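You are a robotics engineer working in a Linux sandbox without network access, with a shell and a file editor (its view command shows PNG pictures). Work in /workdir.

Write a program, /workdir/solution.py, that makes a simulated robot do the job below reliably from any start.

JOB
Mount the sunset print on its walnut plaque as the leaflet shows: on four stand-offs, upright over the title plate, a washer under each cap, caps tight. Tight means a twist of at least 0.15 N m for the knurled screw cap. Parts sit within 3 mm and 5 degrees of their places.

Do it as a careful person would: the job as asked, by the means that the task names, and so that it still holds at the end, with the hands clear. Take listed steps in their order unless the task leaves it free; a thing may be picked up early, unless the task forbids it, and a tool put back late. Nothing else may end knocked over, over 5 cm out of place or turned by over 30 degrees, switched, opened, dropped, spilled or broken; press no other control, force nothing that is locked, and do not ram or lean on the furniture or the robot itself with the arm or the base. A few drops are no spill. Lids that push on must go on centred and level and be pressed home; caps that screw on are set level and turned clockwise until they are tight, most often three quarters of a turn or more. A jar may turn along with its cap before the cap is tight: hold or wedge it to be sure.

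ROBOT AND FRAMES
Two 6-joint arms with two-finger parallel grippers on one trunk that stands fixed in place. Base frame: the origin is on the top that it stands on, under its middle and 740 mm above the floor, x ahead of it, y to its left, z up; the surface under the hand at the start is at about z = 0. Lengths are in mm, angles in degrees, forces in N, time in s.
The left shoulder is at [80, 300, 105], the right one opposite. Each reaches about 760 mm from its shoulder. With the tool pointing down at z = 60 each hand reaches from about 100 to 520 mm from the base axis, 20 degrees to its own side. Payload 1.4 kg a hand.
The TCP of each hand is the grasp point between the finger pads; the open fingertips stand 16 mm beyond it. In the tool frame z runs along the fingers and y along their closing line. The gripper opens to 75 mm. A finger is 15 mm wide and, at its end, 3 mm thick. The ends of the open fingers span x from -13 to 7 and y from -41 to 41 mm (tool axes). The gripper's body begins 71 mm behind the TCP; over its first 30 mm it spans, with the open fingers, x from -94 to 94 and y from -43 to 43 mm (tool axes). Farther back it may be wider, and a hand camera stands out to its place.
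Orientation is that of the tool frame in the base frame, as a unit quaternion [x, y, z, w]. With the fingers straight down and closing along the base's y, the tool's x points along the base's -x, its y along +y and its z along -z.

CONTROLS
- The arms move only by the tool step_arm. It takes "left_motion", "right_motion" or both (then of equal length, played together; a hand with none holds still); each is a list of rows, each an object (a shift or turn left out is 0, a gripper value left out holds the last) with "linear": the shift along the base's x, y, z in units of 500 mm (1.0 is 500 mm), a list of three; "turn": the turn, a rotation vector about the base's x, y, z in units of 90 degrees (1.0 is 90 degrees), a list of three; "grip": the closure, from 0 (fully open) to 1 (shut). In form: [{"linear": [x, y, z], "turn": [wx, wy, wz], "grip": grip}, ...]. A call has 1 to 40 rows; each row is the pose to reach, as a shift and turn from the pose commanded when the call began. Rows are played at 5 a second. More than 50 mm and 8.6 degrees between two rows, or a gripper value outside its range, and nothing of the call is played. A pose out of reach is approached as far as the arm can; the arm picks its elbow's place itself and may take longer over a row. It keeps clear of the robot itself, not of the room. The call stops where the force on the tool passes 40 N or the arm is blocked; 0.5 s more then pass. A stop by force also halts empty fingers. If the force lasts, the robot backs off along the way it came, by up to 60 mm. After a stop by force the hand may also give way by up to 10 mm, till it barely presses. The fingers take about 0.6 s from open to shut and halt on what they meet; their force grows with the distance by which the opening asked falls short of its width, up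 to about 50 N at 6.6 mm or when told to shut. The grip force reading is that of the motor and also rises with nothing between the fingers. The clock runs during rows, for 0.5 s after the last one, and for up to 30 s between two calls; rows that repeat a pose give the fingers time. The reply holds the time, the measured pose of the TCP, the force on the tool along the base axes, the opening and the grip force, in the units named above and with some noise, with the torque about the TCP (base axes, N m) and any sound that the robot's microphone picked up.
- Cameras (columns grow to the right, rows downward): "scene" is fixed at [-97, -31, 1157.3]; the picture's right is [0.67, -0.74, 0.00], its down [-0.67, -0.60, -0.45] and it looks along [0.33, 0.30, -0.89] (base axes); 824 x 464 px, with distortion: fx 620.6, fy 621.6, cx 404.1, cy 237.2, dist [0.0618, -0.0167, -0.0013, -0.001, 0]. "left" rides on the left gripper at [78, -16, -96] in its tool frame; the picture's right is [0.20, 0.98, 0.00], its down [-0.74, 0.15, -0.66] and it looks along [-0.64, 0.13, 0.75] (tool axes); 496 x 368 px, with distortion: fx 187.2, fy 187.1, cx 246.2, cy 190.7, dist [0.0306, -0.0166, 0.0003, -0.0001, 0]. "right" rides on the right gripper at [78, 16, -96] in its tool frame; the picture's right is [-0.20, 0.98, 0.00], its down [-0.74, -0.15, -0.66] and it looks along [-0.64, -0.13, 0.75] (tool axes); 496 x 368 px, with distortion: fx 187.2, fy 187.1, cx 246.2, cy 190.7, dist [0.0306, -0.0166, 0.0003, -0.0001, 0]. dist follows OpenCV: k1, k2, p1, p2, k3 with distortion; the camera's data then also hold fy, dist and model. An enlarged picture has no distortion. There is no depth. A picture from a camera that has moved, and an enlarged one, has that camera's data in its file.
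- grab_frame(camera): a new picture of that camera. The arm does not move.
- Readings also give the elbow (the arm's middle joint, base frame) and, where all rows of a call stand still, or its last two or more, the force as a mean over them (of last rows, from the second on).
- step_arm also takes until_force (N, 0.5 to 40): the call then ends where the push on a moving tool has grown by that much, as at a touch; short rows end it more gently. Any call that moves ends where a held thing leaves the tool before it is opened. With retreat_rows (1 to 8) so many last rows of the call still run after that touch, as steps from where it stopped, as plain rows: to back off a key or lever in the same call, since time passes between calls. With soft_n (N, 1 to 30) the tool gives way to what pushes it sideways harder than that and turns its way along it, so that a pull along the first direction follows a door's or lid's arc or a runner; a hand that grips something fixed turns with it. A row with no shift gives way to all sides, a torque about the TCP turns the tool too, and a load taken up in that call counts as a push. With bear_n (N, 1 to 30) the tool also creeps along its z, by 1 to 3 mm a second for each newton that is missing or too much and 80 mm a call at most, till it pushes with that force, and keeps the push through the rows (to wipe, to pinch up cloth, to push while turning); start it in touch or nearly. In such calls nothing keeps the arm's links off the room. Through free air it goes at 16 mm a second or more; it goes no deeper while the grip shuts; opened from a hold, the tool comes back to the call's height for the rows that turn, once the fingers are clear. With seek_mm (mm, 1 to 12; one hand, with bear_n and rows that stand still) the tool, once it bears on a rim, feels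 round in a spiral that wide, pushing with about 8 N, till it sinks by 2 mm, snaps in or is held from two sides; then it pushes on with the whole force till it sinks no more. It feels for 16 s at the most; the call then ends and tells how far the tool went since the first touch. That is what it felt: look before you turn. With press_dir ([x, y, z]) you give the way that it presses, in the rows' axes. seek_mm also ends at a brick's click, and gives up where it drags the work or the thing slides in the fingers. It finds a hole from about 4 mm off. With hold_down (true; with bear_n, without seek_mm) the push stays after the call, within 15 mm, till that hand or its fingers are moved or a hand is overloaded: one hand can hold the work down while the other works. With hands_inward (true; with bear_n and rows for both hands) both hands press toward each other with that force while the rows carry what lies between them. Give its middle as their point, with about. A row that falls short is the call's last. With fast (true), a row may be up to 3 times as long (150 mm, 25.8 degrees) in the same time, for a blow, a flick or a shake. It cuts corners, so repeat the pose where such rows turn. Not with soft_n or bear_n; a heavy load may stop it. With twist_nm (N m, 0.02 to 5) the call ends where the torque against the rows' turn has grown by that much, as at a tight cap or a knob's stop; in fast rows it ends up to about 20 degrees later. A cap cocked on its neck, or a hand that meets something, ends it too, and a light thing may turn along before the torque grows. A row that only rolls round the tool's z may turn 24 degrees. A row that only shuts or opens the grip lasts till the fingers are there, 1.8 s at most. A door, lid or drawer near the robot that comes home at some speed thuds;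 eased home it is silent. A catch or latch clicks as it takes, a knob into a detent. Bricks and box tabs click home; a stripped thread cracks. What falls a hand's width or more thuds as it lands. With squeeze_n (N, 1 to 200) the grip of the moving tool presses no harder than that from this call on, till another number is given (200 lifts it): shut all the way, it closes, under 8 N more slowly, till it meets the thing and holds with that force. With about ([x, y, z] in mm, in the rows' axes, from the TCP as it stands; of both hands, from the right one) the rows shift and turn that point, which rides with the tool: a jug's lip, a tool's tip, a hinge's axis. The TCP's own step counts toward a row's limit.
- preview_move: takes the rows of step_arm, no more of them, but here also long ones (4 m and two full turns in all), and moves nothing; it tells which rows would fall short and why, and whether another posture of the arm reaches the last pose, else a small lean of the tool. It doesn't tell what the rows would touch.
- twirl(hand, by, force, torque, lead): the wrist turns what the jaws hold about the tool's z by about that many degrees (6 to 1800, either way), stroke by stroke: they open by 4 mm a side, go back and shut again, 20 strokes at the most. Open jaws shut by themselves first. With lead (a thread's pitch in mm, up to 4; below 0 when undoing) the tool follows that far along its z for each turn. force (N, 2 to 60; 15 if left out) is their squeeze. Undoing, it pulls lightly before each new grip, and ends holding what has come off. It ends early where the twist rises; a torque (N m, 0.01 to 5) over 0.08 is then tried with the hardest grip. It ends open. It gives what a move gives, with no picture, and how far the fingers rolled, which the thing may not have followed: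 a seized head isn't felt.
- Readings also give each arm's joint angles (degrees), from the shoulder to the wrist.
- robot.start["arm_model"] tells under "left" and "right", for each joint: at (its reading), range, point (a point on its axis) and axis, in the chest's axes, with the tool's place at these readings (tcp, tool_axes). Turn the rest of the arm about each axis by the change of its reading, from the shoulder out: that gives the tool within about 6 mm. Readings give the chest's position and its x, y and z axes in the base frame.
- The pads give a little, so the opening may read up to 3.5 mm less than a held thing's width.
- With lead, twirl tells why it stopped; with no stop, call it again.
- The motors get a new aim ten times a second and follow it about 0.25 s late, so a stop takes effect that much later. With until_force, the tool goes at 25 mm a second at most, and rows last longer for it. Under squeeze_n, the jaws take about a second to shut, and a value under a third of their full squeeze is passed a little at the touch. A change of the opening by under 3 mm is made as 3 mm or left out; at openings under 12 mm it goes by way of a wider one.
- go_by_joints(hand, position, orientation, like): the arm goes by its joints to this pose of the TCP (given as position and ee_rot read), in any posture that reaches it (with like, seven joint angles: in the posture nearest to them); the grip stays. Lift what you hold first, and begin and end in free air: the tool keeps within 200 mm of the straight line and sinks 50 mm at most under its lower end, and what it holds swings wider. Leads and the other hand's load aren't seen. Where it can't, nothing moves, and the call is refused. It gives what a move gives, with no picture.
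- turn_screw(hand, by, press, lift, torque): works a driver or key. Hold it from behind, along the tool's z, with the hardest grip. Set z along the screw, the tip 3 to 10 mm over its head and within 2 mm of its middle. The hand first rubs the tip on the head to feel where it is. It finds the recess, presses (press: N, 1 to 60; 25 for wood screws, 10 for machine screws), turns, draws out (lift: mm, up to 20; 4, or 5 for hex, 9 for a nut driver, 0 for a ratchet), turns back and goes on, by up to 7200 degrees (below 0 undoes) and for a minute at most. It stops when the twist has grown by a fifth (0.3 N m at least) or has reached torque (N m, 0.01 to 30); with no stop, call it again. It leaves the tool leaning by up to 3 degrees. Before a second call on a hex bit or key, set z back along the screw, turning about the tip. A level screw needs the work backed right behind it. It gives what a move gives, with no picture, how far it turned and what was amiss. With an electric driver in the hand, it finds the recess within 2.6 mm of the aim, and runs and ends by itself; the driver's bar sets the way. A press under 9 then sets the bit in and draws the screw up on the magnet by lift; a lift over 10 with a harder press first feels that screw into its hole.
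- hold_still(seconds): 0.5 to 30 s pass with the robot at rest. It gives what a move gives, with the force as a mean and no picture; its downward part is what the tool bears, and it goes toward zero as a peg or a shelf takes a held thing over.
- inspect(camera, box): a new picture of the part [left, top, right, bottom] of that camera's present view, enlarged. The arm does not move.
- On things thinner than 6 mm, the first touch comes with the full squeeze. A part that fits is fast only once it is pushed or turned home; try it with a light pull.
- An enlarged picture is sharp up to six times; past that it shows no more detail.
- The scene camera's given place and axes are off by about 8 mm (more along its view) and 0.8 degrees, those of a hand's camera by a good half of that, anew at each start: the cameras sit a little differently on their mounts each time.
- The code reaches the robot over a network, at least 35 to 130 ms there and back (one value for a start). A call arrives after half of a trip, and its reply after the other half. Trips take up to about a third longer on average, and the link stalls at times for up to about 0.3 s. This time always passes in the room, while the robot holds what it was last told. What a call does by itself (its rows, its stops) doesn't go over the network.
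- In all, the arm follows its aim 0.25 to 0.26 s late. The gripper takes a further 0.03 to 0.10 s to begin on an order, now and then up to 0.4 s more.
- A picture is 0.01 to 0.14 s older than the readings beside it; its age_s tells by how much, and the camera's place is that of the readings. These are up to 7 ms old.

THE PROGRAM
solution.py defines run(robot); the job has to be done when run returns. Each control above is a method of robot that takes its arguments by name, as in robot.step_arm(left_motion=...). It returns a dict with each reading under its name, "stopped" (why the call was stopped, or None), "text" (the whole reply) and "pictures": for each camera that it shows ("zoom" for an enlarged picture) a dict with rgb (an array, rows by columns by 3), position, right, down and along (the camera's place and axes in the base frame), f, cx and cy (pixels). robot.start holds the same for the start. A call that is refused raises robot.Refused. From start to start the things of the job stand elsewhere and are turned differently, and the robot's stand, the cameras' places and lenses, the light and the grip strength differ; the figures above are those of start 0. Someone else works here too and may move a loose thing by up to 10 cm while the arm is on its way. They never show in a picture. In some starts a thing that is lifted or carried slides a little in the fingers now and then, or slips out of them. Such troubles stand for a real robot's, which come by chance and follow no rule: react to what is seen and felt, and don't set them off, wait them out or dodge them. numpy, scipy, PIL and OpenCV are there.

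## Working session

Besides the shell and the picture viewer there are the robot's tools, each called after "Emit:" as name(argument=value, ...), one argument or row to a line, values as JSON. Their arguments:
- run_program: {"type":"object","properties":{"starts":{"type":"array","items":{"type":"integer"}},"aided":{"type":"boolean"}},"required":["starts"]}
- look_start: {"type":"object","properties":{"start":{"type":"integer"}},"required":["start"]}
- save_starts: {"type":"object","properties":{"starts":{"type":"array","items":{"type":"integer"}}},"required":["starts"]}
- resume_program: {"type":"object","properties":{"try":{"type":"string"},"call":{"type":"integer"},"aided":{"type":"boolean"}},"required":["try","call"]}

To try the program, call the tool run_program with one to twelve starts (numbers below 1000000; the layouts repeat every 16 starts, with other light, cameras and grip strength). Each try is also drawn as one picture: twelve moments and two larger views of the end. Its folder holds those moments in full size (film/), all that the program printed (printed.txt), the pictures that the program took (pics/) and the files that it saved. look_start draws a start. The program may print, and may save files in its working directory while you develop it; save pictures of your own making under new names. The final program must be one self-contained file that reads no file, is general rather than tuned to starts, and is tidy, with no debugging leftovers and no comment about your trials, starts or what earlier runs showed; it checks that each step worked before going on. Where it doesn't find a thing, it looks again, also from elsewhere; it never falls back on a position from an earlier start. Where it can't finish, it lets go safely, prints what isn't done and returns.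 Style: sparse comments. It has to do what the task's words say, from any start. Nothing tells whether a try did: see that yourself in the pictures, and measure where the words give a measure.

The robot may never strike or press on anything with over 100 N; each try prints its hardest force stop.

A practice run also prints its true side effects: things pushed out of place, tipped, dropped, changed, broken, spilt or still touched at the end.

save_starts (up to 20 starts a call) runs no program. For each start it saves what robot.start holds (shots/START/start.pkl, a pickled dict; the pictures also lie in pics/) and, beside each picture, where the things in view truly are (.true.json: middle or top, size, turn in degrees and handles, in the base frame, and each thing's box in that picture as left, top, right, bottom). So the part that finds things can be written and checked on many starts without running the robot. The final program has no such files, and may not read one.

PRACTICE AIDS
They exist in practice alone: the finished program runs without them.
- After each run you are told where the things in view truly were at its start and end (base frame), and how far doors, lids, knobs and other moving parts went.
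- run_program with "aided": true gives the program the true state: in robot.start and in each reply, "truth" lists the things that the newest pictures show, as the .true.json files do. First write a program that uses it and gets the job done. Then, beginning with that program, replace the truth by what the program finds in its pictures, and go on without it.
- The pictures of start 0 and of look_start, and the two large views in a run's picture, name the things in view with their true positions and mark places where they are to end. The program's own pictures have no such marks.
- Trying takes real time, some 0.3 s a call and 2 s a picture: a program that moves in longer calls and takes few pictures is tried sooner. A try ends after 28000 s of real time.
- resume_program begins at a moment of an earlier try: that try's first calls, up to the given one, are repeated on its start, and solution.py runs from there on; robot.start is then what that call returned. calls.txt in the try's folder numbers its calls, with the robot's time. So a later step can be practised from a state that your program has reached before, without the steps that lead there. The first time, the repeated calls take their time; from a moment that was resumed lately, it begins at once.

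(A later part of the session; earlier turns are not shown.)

Emit:
run_program(
  starts=[83,84,86,91,94,80,81,82,85,87,92,93],
  aided=true,
)

```text
start 83: the program ran to its end; ended at 1245 s after 701 calls; force stops 0; side effects: none; picture: runs/027_start83/film.png
truly, at the start (base frame, mm): walnut plaque middle [188.0, 568.0, 25.0], turned -7.0 degrees; sunset metal print middle [212.0, 795.0, 41.0], turned -89.0 degrees; stand-off barrel middle [318.0, 310.0, 18.0], turned -57.0 degrees; nylon washer middle [253.0, 400.0, 19.0], turned -179.0 degrees; stand-off barrel middle [352.0, 587.0, 10.0], turned -111.0 degrees; nylon washer middle [254.0, 348.0, 19.0], turned -179.0 degrees; stand-off barrel middle [409.0, 171.0, 10.0], turned -129.0 degrees; nylon washer middle [255.0, 296.0, 19.0], turned -179.0 degrees; stand-off barrel middle [150.0, 414.0, 10.0], turned -82.0 degrees; nylon washer middle [255.0, 244.0, 19.0], turned -179.0 degrees; knurled screw cap middle [407.0, 221.0, 10.0], turned 76.0 degrees; knurled screw cap middle [325.0, 228.0, 14.0], turned -118.0 degrees; knurled screw cap middle [297.0, 171.0, 6.0], turned -65.0 degrees; knurled screw cap middle [167.0, 267.0, 6.0], turned -64.0 degrees; hardware board middle [312.0, 323.0, 10.0], turned -89.0 degrees; leaflet middle [587.0, -330.0, 133.0], turned -90.0 degrees
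truly, at the end (base frame, mm): walnut plaque middle [189.0, 567.0, 25.0], turned -7.0 degrees; sunset metal print middle [191.0, 576.0, 40.0], turned -7.0 degrees; stand-off barrel middle [111.0, 635.0, 29.0], turned -154.0 degrees; stand-off barrel middle [99.0, 539.0, 29.0], turned -53.0 degrees; nylon washer middle [269.0, 517.0, 42.0], turned -74.0 degrees; stand-off barrel middle [281.0, 613.0, 29.0], turned -13.0 degrees; nylon washer middle [111.0, 634.0, 42.0], turned 94.0 degrees; stand-off barrel middle [270.0, 518.0, 29.0], turned 45.0 degrees; nylon washer middle [281.0, 612.0, 42.0], turned -11.0 degrees; knurled screw cap middle [99.0, 539.0, 49.0], turned 95.0 degrees; knurled screw cap middle [281.0, 613.0, 49.0], turned -46.0 degrees; knurled screw cap middle [269.0, 517.0, 49.0], turned -25.0 degrees; knurled screw cap middle [111.0, 634.0, 49.0], turned -105.0 degrees; small photo panel middle [233.0, -522.0, 18.0], turned -88.0 degrees; small photo panel middle [233.0, -610.0, 18.0], turned -93.0 degrees; panel rest middle [233.0, -610.0, 9.0], turned -90.0 degrees

start 84: the program ran to its end; ended at 1223 s after 718 calls; force stops 0; side effects: none; picture: runs/027_start84/film.png
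truly, at the start (base frame, mm): walnut plaque middle [222.0, 14.0, 25.0], turned -100.0 degrees; sunset metal print middle [252.0, 292.0, 41.0], turned -63.0 degrees; stand-off barrel middle [454.0, -143.0, 10.0], turned -46.0 degrees; nylon washer middle [265.0, -212.0, 19.0], turned -180.0 degrees; stand-off barrel middle [198.0, -181.0, 10.0], turned 153.0 degrees; nylon washer middle [265.0, -264.0, 19.0], turned -180.0 degrees; stand-off barrel middle [448.0, -327.0, 10.0], turned -127.0 degrees; nylon washer middle [265.0, -316.0, 19.0], turned -180.0 degrees; stand-off barrel middle [122.0, -417.0, 10.0], turned -115.0 degrees; nylon washer middle [265.0, -368.0, 19.0], turned -180.0 degrees; knurled screw cap middle [424.0, -80.0, 6.0], turned -139.0 degrees; knurled screw cap middle [340.0, -403.0, 10.0], turned -135.0 degrees; knurled screw cap middle [486.0, -102.0, 6.0], turned 89.0 degrees; knurled screw cap middle [544.0, -375.0, 6.0], turned -48.0 degrees; hardware board middle [323.0, -290.0, 10.0], turned -90.0 degrees; leaflet middle [621.0, -24.0, 133.0], turned -87.0 degrees
truly, at the end (base frame, mm): walnut plaque middle [221.0, 12.0, 25.0], turned -101.0 degrees; sunset metal print middle [229.0, 11.0, 40.0], turned -101.0 degrees; nylon washer middle [197.0, 104.0, 42.0], turned 111.0 degrees; nylon washer middle [293.0, 86.0, 42.0], turned 138.0 degrees; knurled screw cap middle [198.0, 104.0, 49.0], turned 63.0 degrees; knurled screw cap middle [292.0, 86.0, 49.0], turned -62.0 degrees; knurled screw cap middle [261.0, -83.0, 49.0], turned 44.0 degrees; knurled screw cap middle [166.0, -65.0, 49.0], turned -158.0 degrees; print rest middle [252.0, 292.0, 20.0], turned -66.0 degrees; transfer card middle [291.0, -605.0, 14.0], turned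 -87.0 degrees; hardware board middle [323.0, -290.0, 10.0], turned -90.0 degrees; window frame middle [463.0, -610.0, 14.0], turned -92.0 degrees; register board middle [298.0, -880.0, 15.0], turned -90.0 degrees

start 86: the program ran to its end; ended at 1251 s after 745 calls; force stops 0; side effects: none; picture: runs/027_start86/film.png
truly, at the start (base frame, mm): walnut plaque middle [312.0, 536.0, 25.0], turned -106.0 degrees; sunset metal print middle [325.0, 828.0, 41.0], turned -48.0 degrees; stand-off barrel middle [88.0, 535.0, 10.0], turned -92.0 degrees; nylon washer middle [215.0, 338.0, 19.0], turned -180.0 degrees; stand-off barrel middle [399.0, 116.0, 10.0], turned -66.0 degrees; nylon washer middle [215.0, 286.0, 19.0], turned -180.0 degrees; stand-off barrel middle [261.0, 355.0, 18.0], turned -119.0 degrees; nylon washer middle [215.0, 234.0, 19.0], turned -180.0 degrees; stand-off barrel middle [319.0, 265.0, 18.0], turned -156.0 degrees; nylon washer middle [215.0, 182.0, 19.0], turned -180.0 degrees; knurled screw cap middle [270.0, 125.0, 6.0], turned -154.0 degrees; knurled screw cap middle [467.0, 218.0, 6.0], turned 7.0 degrees; knurled screw cap middle [323.0, 327.0, 14.0], turned 36.0 degrees; hardware board middle [273.0, 260.0, 10.0], turned -90.0 degrees; leaflet middle [587.0, -330.0, 133.0], turned -90.0 degrees; register board middle [248.0, -330.0, 15.0], turned -90.0 degrees
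truly, at the end (base frame, mm): walnut plaque middle [310.0, 534.0, 25.0], turned -106.0 degrees; sunset metal print middle [318.0, 532.0, 40.0], turned -106.0 degrees; stand-off barrel middle [341.0, 436.0, 29.0], turned -47.0 degrees; nylon washer middle [341.0, 435.0, 42.0], turned 160.0 degrees; stand-off barrel middle [249.0, 463.0, 29.0], turned -37.0 degrees; nylon washer middle [248.0, 462.0, 42.0], turned -8.0 degrees; nylon washer middle [296.0, 627.0, 42.0], turned 93.0 degrees; stand-off barrel middle [388.0, 601.0, 29.0], turned 83.0 degrees; nylon washer middle [388.0, 601.0, 42.0], turned 33.0 degrees; knurled screw cap middle [388.0, 601.0, 49.0], turned 111.0 degrees; knurled screw cap middle [248.0, 462.0, 49.0], turned -114.0 degrees; knurled screw cap middle [341.0, 435.0, 49.0], turned 164.0 degrees; knurled screw cap middle [296.0, 627.0, 49.0], turned -102.0 degrees; small photo panel middle [233.0, -522.0, 18.0], turned -88.0 degrees; small photo panel middle [233.0, -610.0, 18.0], turned -93.0 degrees; panel rest middle [233.0, -610.0, 9.0], turned -90.0 degrees

start 91: the program ran to its end; ended at 1253 s after 727 calls; force stops 0; side effects: none; picture: runs/027_start91/film.png
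truly, at the start (base frame, mm): walnut plaque middle [285.0, 409.0, 25.0], turned 88.0 degrees; sunset metal print middle [353.0, 668.0, 41.0], turned -109.0 degrees; stand-off barrel middle [413.0, 516.0, 10.0], turned -30.0 degrees; nylon washer middle [256.0, 203.0, 19.0], turned -178.0 degrees; stand-off barrel middle [366.0, 119.0, 18.0], turned -99.0 degrees; nylon washer middle [257.0, 151.0, 19.0], turned -178.0 degrees; stand-off barrel middle [543.0, 75.0, 10.0], turned -11.0 degrees; nylon washer middle [259.0, 99.0, 19.0], turned -178.0 degrees; stand-off barrel middle [494.0, 45.0, 10.0], turned -138.0 degrees; nylon washer middle [261.0, 47.0, 19.0], turned -178.0 degrees; knurled screw cap middle [329.0, 24.0, 14.0], turned -52.0 degrees; knurled screw cap middle [448.0, 42.0, 6.0], turned 63.0 degrees; knurled screw cap middle [407.0, 194.0, 10.0], turned 106.0 degrees; knurled screw cap middle [122.0, 217.0, 6.0], turned 140.0 degrees; window frame middle [463.0, -210.0, 14.0], turned -92.0 degrees; transfer card middle [291.0, -205.0, 14.0], turned -87.0 degrees
truly, at the end (base frame, mm): walnut plaque middle [283.0, 406.0, 25.0], turned 88.0 degrees; sunset metal print middle [275.0, 407.0, 40.0], turned 89.0 degrees; nylon washer middle [320.0, 320.0, 42.0], turned -164.0 degrees; stand-off barrel middle [324.0, 491.0, 29.0], turned 80.0 degrees; nylon washer middle [224.0, 322.0, 42.0], turned -59.0 degrees; stand-off barrel middle [320.0, 319.0, 29.0], turned -122.0 degrees; nylon washer middle [325.0, 491.0, 42.0], turned 106.0 degrees; knurled screw cap middle [325.0, 491.0, 49.0], turned 23.0 degrees; knurled screw cap middle [224.0, 322.0, 49.0], turned -87.0 degrees; knurled screw cap middle [229.0, 494.0, 49.0], turned 87.0 degrees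; knurled screw cap middle [320.0, 319.0, 49.0], turned -124.0 degrees; register board middle [298.0, -480.0, 15.0], turned -90.0 degrees; small photo panel middle [283.0, -672.0, 18.0], turned -88.0 degrees; print rest middle [352.0, 666.0, 20.0], turned -112.0 degrees; small photo panel middle [283.0, -760.0, 18.0], turned -93.0 degrees; panel rest middle [283.0, -760.0, 9.0], turned -90.0 degrees

start 94: the program ran to its end; ended at 1457 s after 854 calls; force stops 0; side effects: none; picture: runs/027_start94/film.png
truly, at the start (base frame, mm): walnut plaque middle [303.0, 537.0, 25.0], turned -172.0 degrees; sunset metal print middle [280.0, 812.0, 41.0], turned -73.0 degrees; stand-off barrel middle [410.0, 381.0, 10.0], turned 150.0 degrees; nylon washer middle [206.0, 336.0, 19.0], turned 179.0 degrees; stand-off barrel middle [248.0, 233.0, 18.0], turned 158.0 degrees; nylon washer middle [205.0, 284.0, 19.0], turned 179.0 degrees; stand-off barrel middle [413.0, 251.0, 10.0], turned 117.0 degrees; nylon washer middle [204.0, 232.0, 19.0], turned 179.0 degrees; stand-off barrel middle [72.0, 103.0, 10.0], turned -164.0 degrees; knurled screw cap middle [413.0, 169.0, 6.0], turned -74.0 degrees; knurled screw cap middle [305.0, 93.0, 6.0], turned 105.0 degrees; knurled screw cap middle [343.0, 387.0, 6.0], turned 87.0 degrees; hardware board middle [262.0, 257.0, 10.0], turned -91.0 degrees; leaflet middle [587.0, -330.0, 133.0], turned -90.0 degrees; register board middle [248.0, -330.0, 15.0], turned -90.0 degrees; leaflet middle [578.0, 462.0, 133.0], turned -89.0 degrees
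truly, at the end (base frame, mm): walnut plaque middle [302.0, 535.0, 25.0], turned -171.0 degrees; sunset metal print middle [303.0, 527.0, 40.0], turned -171.0 degrees; stand-off barrel middle [381.0, 588.0, 29.0], turned -37.0 degrees; nylon washer middle [395.0, 492.0, 42.0], turned -13.0 degrees; stand-off barrel middle [396.0, 493.0, 29.0], turned -130.0 degrees; nylon washer middle [226.0, 467.0, 42.0], turned 138.0 degrees; nylon washer middle [380.0, 587.0, 42.0], turned -50.0 degrees; knurled screw cap middle [396.0, 493.0, 49.0], turned -57.0 degrees; knurled screw cap middle [226.0, 466.0, 49.0], turned 8.0 degrees; knurled screw cap middle [211.0, 561.0, 49.0], turned 18.0 degrees; knurled screw cap middle [381.0, 588.0, 49.0], turned 145.0 degrees; small photo panel middle [233.0, -522.0, 18.0], turned -88.0 degrees; small photo panel middle [233.0, -610.0, 18.0], turned -93.0 degrees; panel rest middle [233.0, -610.0, 9.0], turned -90.0 degrees; small photo panel middle [233.0, -698.0, 18.0], turned -89.0 degrees; register board middle [248.0, -330.0, 15.0], turned -90.0 degrees

start 80: the program ran to its end; ended at 1431 s after 959 calls; force stops 0; side effects: none; picture: runs/027_start80/film.png
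truly, at the start (base frame, mm): walnut plaque middle [299.0, 420.0, 25.0], turned -91.0 degrees; sunset metal print middle [376.0, 707.0, 41.0], turned -85.0 degrees; stand-off barrel middle [337.0, 209.0, 18.0], turned 7.0 degrees; nylon washer middle [266.0, 227.0, 19.0], turned -169.0 degrees; stand-off barrel middle [471.0, 286.0, 10.0], turned 172.0 degrees; nylon washer middle [277.0, 176.0, 19.0], turned -169.0 degrees; stand-off barrel middle [153.0, 254.0, 10.0], turned -2.0 degrees; nylon washer middle [287.0, 125.0, 19.0], turned -169.0 degrees; stand-off barrel middle [400.0, 12.0, 10.0], turned 48.0 degrees; nylon washer middle [297.0, 74.0, 19.0], turned -169.0 degrees; knurled screw cap middle [164.0, 497.0, 6.0], turned 69.0 degrees; knurled screw cap middle [444.0, 546.0, 6.0], turned -31.0 degrees; knurled screw cap middle [158.0, 77.0, 6.0], turned -35.0 degrees; knurled screw cap middle [490.0, 138.0, 6.0], turned 176.0 degrees; hardware board middle [338.0, 162.0, 10.0], turned -79.0 degrees; window frame middle [463.0, -160.0, 14.0], turned -92.0 degrees
truly, at the end (base frame, mm): walnut plaque middle [297.0, 418.0, 25.0], turned -91.0 degrees; sunset metal print middle [305.0, 419.0, 40.0], turned -91.0 degrees; nylon washer middle [257.0, 333.0, 42.0], turned -154.0 degrees; nylon washer middle [258.0, 504.0, 42.0], turned 103.0 degrees; nylon washer middle [354.0, 503.0, 42.0], turned 172.0 degrees; knurled screw cap middle [353.0, 332.0, 49.0], turned 77.0 degrees; knurled screw cap middle [257.0, 333.0, 49.0], turned -138.0 degrees; knurled screw cap middle [259.0, 505.0, 49.0], turned -71.0 degrees; knurled screw cap middle [355.0, 503.0, 49.0], turned 149.0 degrees; small photo panel middle [283.0, -622.0, 18.0], turned -88.0 degrees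; register board middle [298.0, -430.0, 15.0], turned -90.0 degrees; small photo panel middle [283.0, -710.0, 18.0], turned -93.0 degrees; panel rest middle [283.0, -710.0, 9.0], turned -90.0 degrees; small photo panel middle [283.0, -798.0, 18.0], turned -89.0 degrees; print rest middle [376.0, 707.0, 20.0], turned -88.0 degrees; cover plate middle [450.0, -705.0, 15.0], turned -88.0 degrees

start 81: the program ran to its end; ended at 1244 s after 684 calls; force stops 0; side effects: none; picture: runs/027_start81/film.png
truly, at the start (base frame, mm): walnut plaque middle [270.0, 391.0, 25.0], turned -67.0 degrees; sunset metal print middle [385.0, 696.0, 41.0], turned -103.0 degrees; stand-off barrel middle [182.0, 163.0, 10.0], turned 97.0 degrees; nylon washer middle [265.0, 188.0, 19.0], turned -180.0 degrees; stand-off barrel middle [425.0, 186.0, 10.0], turned -90.0 degrees; nylon washer middle [265.0, 136.0, 19.0], turned -180.0 degrees; stand-off barrel middle [351.0, 99.0, 18.0], turned 166.0 degrees; nylon washer middle [265.0, 84.0, 19.0], turned -180.0 degrees; stand-off barrel middle [536.0, 185.0, 10.0], turned -151.0 degrees; nylon washer middle [265.0, 32.0, 19.0], turned -180.0 degrees; knurled screw cap middle [456.0, 332.0, 6.0], turned 3.0 degrees; knurled screw cap middle [197.0, -2.0, 6.0], turned 130.0 degrees; knurled screw cap middle [441.0, 79.0, 6.0], turned -69.0 degrees; knurled screw cap middle [370.0, 23.0, 14.0], turned -89.0 degrees; window frame middle [463.0, -210.0, 14.0], turned -92.0 degrees; transfer card middle [291.0, -205.0, 14.0], turned -87.0 degrees
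truly, at the end (base frame, mm): walnut plaque middle [270.0, 391.0, 25.0], turned -68.0 degrees; sunset metal print middle [278.0, 393.0, 40.0], turned -68.0 degrees; nylon washer middle [266.0, 296.0, 42.0], turned -107.0 degrees; stand-off barrel middle [355.0, 333.0, 29.0], turned -51.0 degrees; nylon washer middle [355.0, 333.0, 42.0], turned -56.0 degrees; stand-off barrel middle [267.0, 296.0, 29.0], turned 55.0 degrees; knurled screw cap middle [355.0, 333.0, 49.0], turned -7.0 degrees; knurled screw cap middle [201.0, 455.0, 49.0], turned 68.0 degrees; knurled screw cap middle [266.0, 296.0, 49.0], turned 73.0 degrees; knurled screw cap middle [290.0, 492.0, 49.0], turned -137.0 degrees; register board middle [298.0, -480.0, 15.0], turned -90.0 degrees; small photo panel middle [283.0, -672.0, 18.0], turned -88.0 degrees; small photo panel middle [283.0, -760.0, 18.0], turned -93.0 degrees; panel rest middle [283.0, -760.0, 9.0], turned -90.0 degrees; print rest middle [385.0, 696.0, 20.0], turned -106.0 degrees; small photo panel middle [283.0, -848.0, 18.0], turned -89.0 degrees

start 82: the program ran to its end; ended at 1369 s after 838 calls; force stops 0; side effects: none; picture: runs/027_start82/film.png
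truly, at the start (base frame, mm): walnut plaque middle [314.0, 90.0, 25.0], turned -90.0 degrees; sunset metal print middle [243.0, 412.0, 41.0], turned -51.0 degrees; stand-off barrel middle [464.0, -34.0, 10.0], turned -166.0 degrees; nylon washer middle [265.0, -112.0, 19.0], turned -180.0 degrees; stand-off barrel middle [308.0, -306.0, 10.0], turned -16.0 degrees; nylon washer middle [265.0, -164.0, 19.0], turned -180.0 degrees; stand-off barrel middle [447.0, 137.0, 10.0], turned -49.0 degrees; nylon washer middle [265.0, -216.0, 19.0], turned -180.0 degrees; stand-off barrel middle [499.0, -323.0, 10.0], turned 83.0 degrees; nylon washer middle [265.0, -268.0, 19.0], turned -180.0 degrees; knurled screw cap middle [147.0, 39.0, 6.0], turned 38.0 degrees; knurled screw cap middle [537.0, -163.0, 6.0], turned -40.0 degrees; knurled screw cap middle [311.0, -178.0, 14.0], turned 153.0 degrees; knurled screw cap middle [149.0, -120.0, 6.0], turned -164.0 degrees; hardware board middle [323.0, -190.0, 10.0], turned -90.0 degrees; window frame middle [463.0, -510.0, 14.0], turned -92.0 degrees
truly, at the end (base frame, mm): walnut plaque middle [314.0, 92.0, 25.0], turned -91.0 degrees; sunset metal print middle [323.0, 92.0, 40.0], turned -90.0 degrees; nylon washer middle [372.0, 177.0, 42.0], turned -110.0 degrees; nylon washer middle [276.0, 178.0, 42.0], turned -72.0 degrees; knurled screw cap middle [274.0, 6.0, 49.0], turned 32.0 degrees; knurled screw cap middle [370.0, 5.0, 49.0], turned -29.0 degrees; knurled screw cap middle [276.0, 178.0, 49.0], turned -87.0 degrees; knurled screw cap middle [372.0, 177.0, 49.0], turned 89.0 degrees; print rest middle [243.0, 412.0, 20.0], turned -54.0 degrees; transfer card middle [291.0, -505.0, 14.0], turned -87.0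 degrees; register board middle [298.0, -780.0, 15.0], turned -90.0 degrees; window frame middle [463.0, -510.0, 14.0], turned -92.0 degrees

start 85: the program ran to its end; ended at 1202 s after 720 calls; force stops 0; side effects: none; picture: runs/027_start85/film.png
truly, at the start (base frame, mm): walnut plaque middle [314.0, 430.0, 25.0], turned 10.0 degrees; sunset metal print middle [383.0, 711.0, 41.0], turned -59.0 degrees; stand-off barrel middle [163.0, 257.0, 10.0], turned -54.0 degrees; nylon washer middle [261.0, 235.0, 19.0], turned 178.0 degrees; stand-off barrel middle [460.0, 224.0, 10.0], turned -119.0 degrees; nylon washer middle [259.0, 183.0, 19.0], turned 178.0 degrees; stand-off barrel middle [338.0, 230.0, 18.0], turned -88.0 degrees; nylon washer middle [257.0, 131.0, 19.0], turned 178.0 degrees; stand-off barrel middle [383.0, 9.0, 10.0], turned -125.0 degrees; nylon washer middle [256.0, 79.0, 19.0], turned 178.0 degrees; knurled screw cap middle [459.0, 139.0, 6.0], turned -180.0 degrees; knurled screw cap middle [179.0, 178.0, 6.0], turned 98.0 degrees; knurled screw cap middle [152.0, 51.0, 6.0], turned -61.0 degrees; knurled screw cap middle [325.0, 6.0, 6.0], turned 14.0 degrees; window frame middle [463.0, -210.0, 14.0], turned -92.0 degrees; transfer card middle [291.0, -205.0, 14.0], turned -87.0 degrees
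truly, at the end (base frame, mm): walnut plaque middle [313.0, 430.0, 25.0], turned 10.0 degrees; sunset metal print middle [311.0, 438.0, 40.0], turned 9.0 degrees; nylon washer middle [219.0, 472.0, 42.0], turned -127.0 degrees; nylon washer middle [236.0, 376.0, 42.0], turned -43.0 degrees; stand-off barrel middle [406.0, 405.0, 29.0], turned -69.0 degrees; nylon washer middle [405.0, 404.0, 42.0], turned -133.0 degrees; stand-off barrel middle [390.0, 500.0, 29.0], turned 133.0 degrees; nylon washer middle [389.0, 500.0, 42.0], turned 74.0 degrees; knurled screw cap middle [219.0, 471.0, 49.0], turned -111.0 degrees; knurled screw cap middle [235.0, 376.0, 49.0], turned 116.0 degrees; knurled screw cap middle [389.0, 500.0, 49.0], turned 0.0 degrees; knurled screw cap middle [405.0, 405.0, 49.0], turned 69.0 degrees; register board middle [298.0, -480.0, 15.0], turned -90.0 degrees; small photo panel middle [283.0, -760.0, 18.0], turned -93.0 degrees; panel rest middle [283.0, -760.0, 9.0], turned -90.0 degrees; print rest middle [383.0, 711.0, 20.0], turned -62.0 degrees

start 87: the program ran to its end; ended at 1457 s after 823 calls; force stops 0; side effects: none; picture: runs/027_start87/film.png
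truly, at the start (base frame, mm): walnut plaque middle [288.0, 215.0, 25.0], turned -170.0 degrees; sunset metal print middle [309.0, 486.0, 41.0], turned -58.0 degrees; stand-off barrel middle [314.0, -146.0, 18.0], turned 0.0 degrees; nylon washer middle [166.0, -50.0, 19.0], turned -155.0 degrees; stand-off barrel middle [463.0, 17.0, 10.0], turned 77.0 degrees; nylon washer middle [188.0, -97.0, 19.0], turned -155.0 degrees; stand-off barrel middle [107.0, 154.0, 10.0], turned 12.0 degrees; nylon washer middle [210.0, -144.0, 19.0], turned -155.0 degrees; stand-off barrel middle [358.0, -264.0, 10.0], turned 136.0 degrees; nylon washer middle [231.0, -192.0, 19.0], turned -155.0 degrees; knurled screw cap middle [412.0, -5.0, 6.0], turned -74.0 degrees; knurled screw cap middle [357.0, -176.0, 10.0], turned 136.0 degrees; knurled screw cap middle [213.0, -261.0, 6.0], turned 32.0 degrees; knurled screw cap middle [508.0, -99.0, 6.0], turned 92.0 degrees; window frame middle [463.0, -410.0, 14.0], turned -92.0 degrees; transfer card middle [291.0, -405.0, 14.0], turned -87.0 degrees
truly, at the end (base frame, mm): walnut plaque middle [284.0, 214.0, 25.0], turned -170.0 degrees; sunset metal print middle [286.0, 205.0, 40.0], turned -170.0 degrees; stand-off barrel middle [379.0, 173.0, 29.0], turned -154.0 degrees; nylon washer middle [362.0, 269.0, 42.0], turned 72.0 degrees; stand-off barrel middle [209.0, 143.0, 29.0], turned -111.0 degrees; nylon washer middle [209.0, 144.0, 42.0], turned -44.0 degrees; nylon washer middle [193.0, 238.0, 42.0], turned 83.0 degrees; nylon washer middle [379.0, 174.0, 42.0], turned -142.0 degrees; knurled screw cap middle [209.0, 144.0, 49.0], turned -106.0 degrees; knurled screw cap middle [379.0, 174.0, 49.0], turned -45.0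 degrees; knurled screw cap middle [362.0, 268.0, 49.0], turned -142.0 degrees; knurled screw cap middle [193.0, 238.0, 49.0], turned 33.0 degrees; print rest middle [309.0, 486.0, 20.0], turned -61.0 degrees; transfer card middle [291.0, -405.0, 14.0], turned -87.0 degrees; register board middle [298.0, -680.0, 15.0], turned -90.0 degrees; small photo panel middle [283.0, -872.0, 18.0], turned -88.0 degrees

start 92: the program ran to its end; ended at 1322 s after 718 calls; force stops 0; side effects: none; picture: runs/027_start92/film.png
truly, at the start (base frame, mm): walnut plaque middle [277.0, 417.0, 25.0], turned -90.0 degrees; sunset metal print middle [227.0, 706.0, 41.0], turned -60.0 degrees; stand-off barrel middle [413.0, 264.0, 10.0], turned -103.0 degrees; nylon washer middle [244.0, 182.0, 19.0], turned -174.0 degrees; stand-off barrel middle [322.0, 70.0, 18.0], turned -1.0 degrees; nylon washer middle [250.0, 131.0, 19.0], turned -174.0 degrees; stand-off barrel middle [165.0, 186.0, 10.0], turned 107.0 degrees; nylon washer middle [255.0, 79.0, 19.0], turned -174.0 degrees; stand-off barrel middle [432.0, 362.0, 10.0], turned 135.0 degrees; nylon washer middle [261.0, 27.0, 19.0], turned -174.0 degrees; knurled screw cap middle [519.0, 53.0, 6.0], turned 151.0 degrees; knurled screw cap middle [333.0, 114.0, 14.0], turned -85.0 degrees; knurled screw cap middle [457.0, 171.0, 6.0], turned 58.0 degrees; knurled screw cap middle [371.0, 23.0, 14.0], turned -108.0 degrees; window frame middle [463.0, -210.0, 14.0], turned -92.0 degrees; transfer card middle [291.0, -205.0, 14.0], turned -87.0 degrees
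truly, at the end (base frame, mm):

start 93: the program ran to its end; ended at 1788 s after 1184 calls; force stops 0; side effects: none; picture: runs/027_start93/film.png
truly, at the start (base frame, mm): walnut plaque middle [319.0, 104.0, 25.0], turned -87.0 degrees; sunset metal print middle [340.0, 356.0, 41.0], turned -97.0 degrees; stand-off barrel middle [493.0, 18.0, 10.0], turned -90.0 degrees; nylon washer middle [265.0, -112.0, 19.0], turned -180.0 degrees; stand-off barrel middle [452.0, 90.0, 10.0], turned -118.0 degrees; nylon washer middle [265.0, -164.0, 19.0], turned -180.0 degrees; stand-off barrel middle [455.0, -68.0, 10.0], turned 161.0 degrees; nylon washer middle [265.0, -216.0, 19.0], turned -180.0 degrees; stand-off barrel middle [80.0, -120.0, 10.0], turned -173.0 degrees; nylon washer middle [265.0, -268.0, 19.0], turned -180.0 degrees; knurled screw cap middle [366.0, -203.0, 14.0], turned 12.0 degrees; knurled screw cap middle [156.0, 130.0, 6.0], turned 43.0 degrees; knurled screw cap middle [460.0, -135.0, 6.0], turned -139.0 degrees; knurled screw cap middle [323.0, -326.0, 6.0], turned 83.0 degrees; hardware board middle [323.0, -190.0, 10.0], turned -90.0 degrees; window frame middle [463.0, -510.0, 14.0], turned -92.0 degrees
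truly, at the end (base frame, mm): walnut plaque middle [317.0, 102.0, 25.0], turned -89.0 degrees; sunset metal print middle [326.0, 101.0, 40.0], turned -89.0 degrees; nylon washer middle [372.0, 189.0, 42.0], turned -100.0 degrees; nylon washer middle [375.0, 17.0, 42.0], turned 135.0 degrees; stand-off barrel middle [376.0, 17.0, 29.0], turned 93.0 degrees; nylon washer middle [277.0, 187.0, 42.0], turned 7.0 degrees; knurled screw cap middle [376.0, 17.0, 49.0], turned 170.0 degrees; knurled screw cap middle [372.0, 189.0, 49.0], turned 88.0 degrees; knurled screw cap middle [276.0, 187.0, 49.0], turned -11.0 degrees; knurled screw cap middle [280.0, 15.0, 49.0], turned -151.0 degrees; transfer card middle [291.0, -505.0, 14.0], turned -87.0 degrees; register board middle [298.0, -780.0, 15.0], turned -90.0 degrees; print rest middle [340.0, 356.0, 20.0], turned -100.0 degrees; window frame middle [463.0, -510.0, 14.0], turned -92.0 degrees
```

```bash
cd /workdir; for d in runs/027_start*; do echo "## $d $(grep -h '^END' $d/dbg.txt)"; grep -hE "SETBACK|ENOUGH|Not done|^  ~|^  ! " $d/dbg.txt | grep -v "torque grew" | cut -c1-170; done
```

```text
## runs/027_start80 END 959 72.0 min cpu 71
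  ! 174 step_arm stopped in row 13 (left hand): the arm was blocked (forearm on something outside); the commanded pose is now the measured one []
SETBACK stopped in row 13 (left hand): the arm was blocked (forearm on something outside); the commanded pose is now the measured one ['step', 'lay', 'lower', 'withdraw',
SETBACK the cap has turned in the fingers ['step', 'seat']
SETBACK the cap does not go on the stud ['step', 'seat']
SETBACK the cap does not go on the stud ['step', 'seat']
## runs/027_start81 END 684 59.8 min cpu 71
## runs/027_start82 END 838 58.6 min cpu 61
SETBACK the cap has turned in the fingers ['step', 'seat']
## runs/027_start83 END 701 57.4 min cpu 58
## runs/027_start84 END 718 56.8 min cpu 64
SETBACK the cap has turned in the fingers ['step', 'seat']
## runs/027_start85 END 720 58.6 min cpu 61
  ! 68 step_arm stopped in row 3 (left hand): the held thing left the tool; the commanded pose is now the measured one []
SETBACK stopped in row 3 (left hand): the held thing left the tool; the commanded pose is now the measured one ['step', 'seat', 'thread', 'dip', 'jog', 'play']
SETBACK the cap has turned in the fingers ['step', 'seat']
## runs/027_start86 END 745 57.3 min cpu 59
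  ! 397 step_arm None ["left hand out of reach, approached as far as the arm can: row 1 (row 1: the arm can't take that pose from this posture; short by 0.0 mm and 3.0 de
SETBACK the cap has turned in the fingers ['step', 'seat']
SETBACK the cap has turned in the fingers ['step', 'seat']
## runs/027_start87 END 823 64.9 min cpu 77
SETBACK the barrel cannot be made out where it was ['step', 'pick', 'examine']
SETBACK the cap has turned in the fingers ['step', 'seat']
## runs/027_start91 END 727 57.2 min cpu 71
## runs/027_start92 END 718 62.4 min cpu 63
SETBACK the cap cannot be made out where it was ['step', 'pick', 'examine']
SETBACK the cap has turned in the fingers ['step', 'seat']
## runs/027_start93 END 1184 78.0 min cpu 71
SETBACK the cap has turned in the fingers ['step', 'seat']
SETBACK the cap does not go on the stud ['step', 'seat']
  ! 1150 step_arm None ["right hand out of reach, approached as far as the arm can: row 1 (row 1: the arm can't take that pose from this posture; short by 0.0 mm and 3.0 
## runs/027_start94 END 854 59.6 min cpu 100
SETBACK the plaque or the print is not to be seen ['step']
SETBACK the barrel cannot be made out where it was ['step', 'pick', 'examine']
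SETBACK the barrel cannot be made out where it was ['step', 'pick', 'examine']
SETBACK the barrel cannot be made out where it was ['step', 'pick', 'examine']
SETBACK no barrel can be seen and reached ['step', 'pick']
SETBACK the cap is not on its stud ['step', 'check', 'missing']
```

View /workdir/runs/027_start92/film.png

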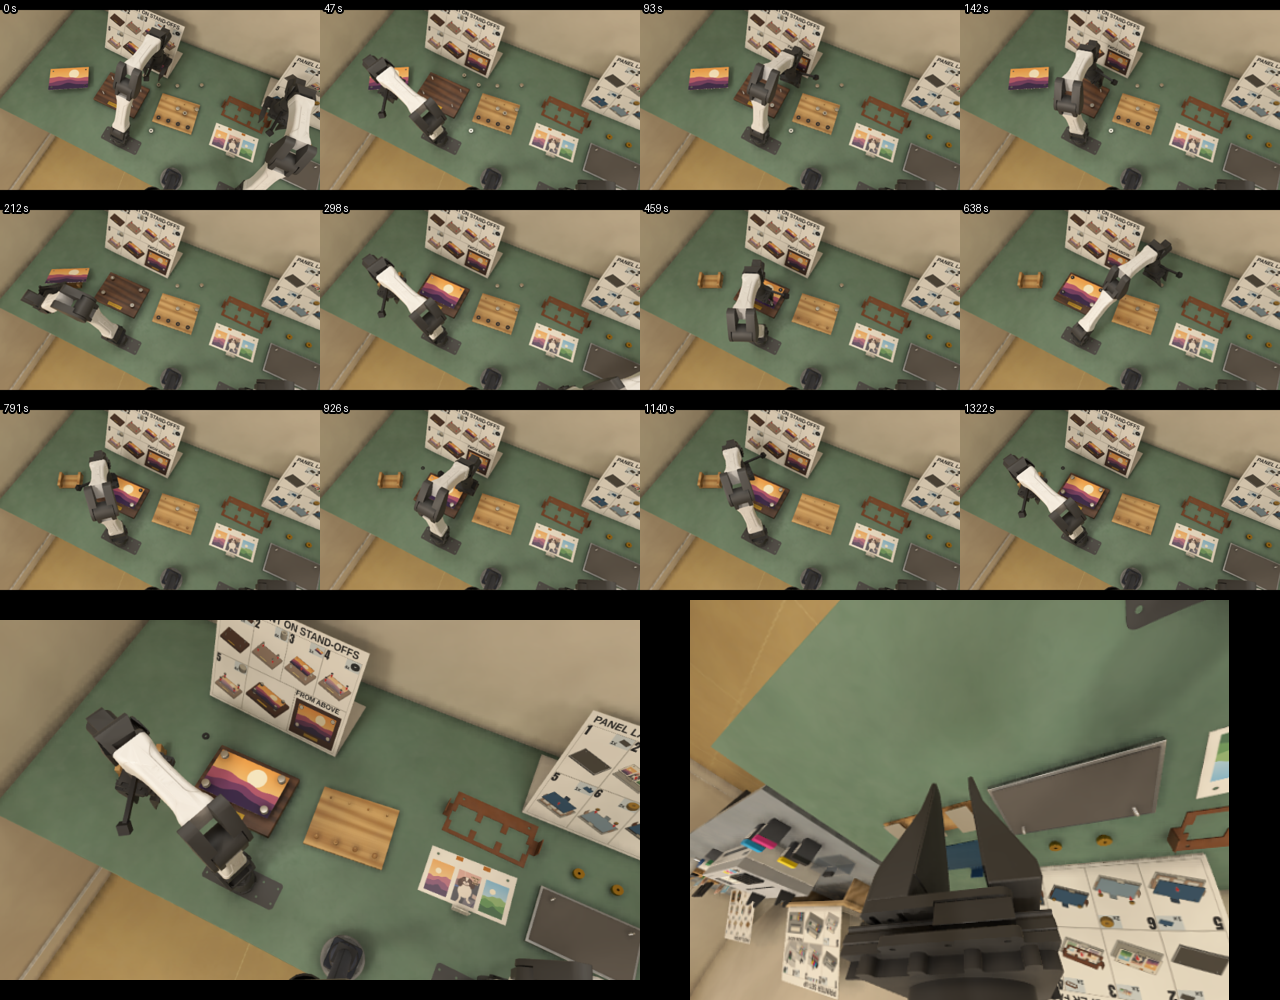

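```bash
cd /workdir; wc -l src/*.py; ls runs | tail -15
```

```text
   314 src/arm.py
    58 src/belief.py
    89 src/cam.py
   104 src/caps.py
   134 src/edge.py
   149 src/find.py
   351 src/hands.py
    74 src/job.py
   129 src/kin.py
   164 src/parts.py
   184 src/room.py
   314 src/scene.py
   527 src/sheet.py
   169 src/things.py
  2760 total
026_start75
026_start78
026_start79
027_start80
027_start81
027_start82
027_start83
027_start84
027_start85
027_start86
027_start87
027_start91
027_start92
027_start93
027_start94
```

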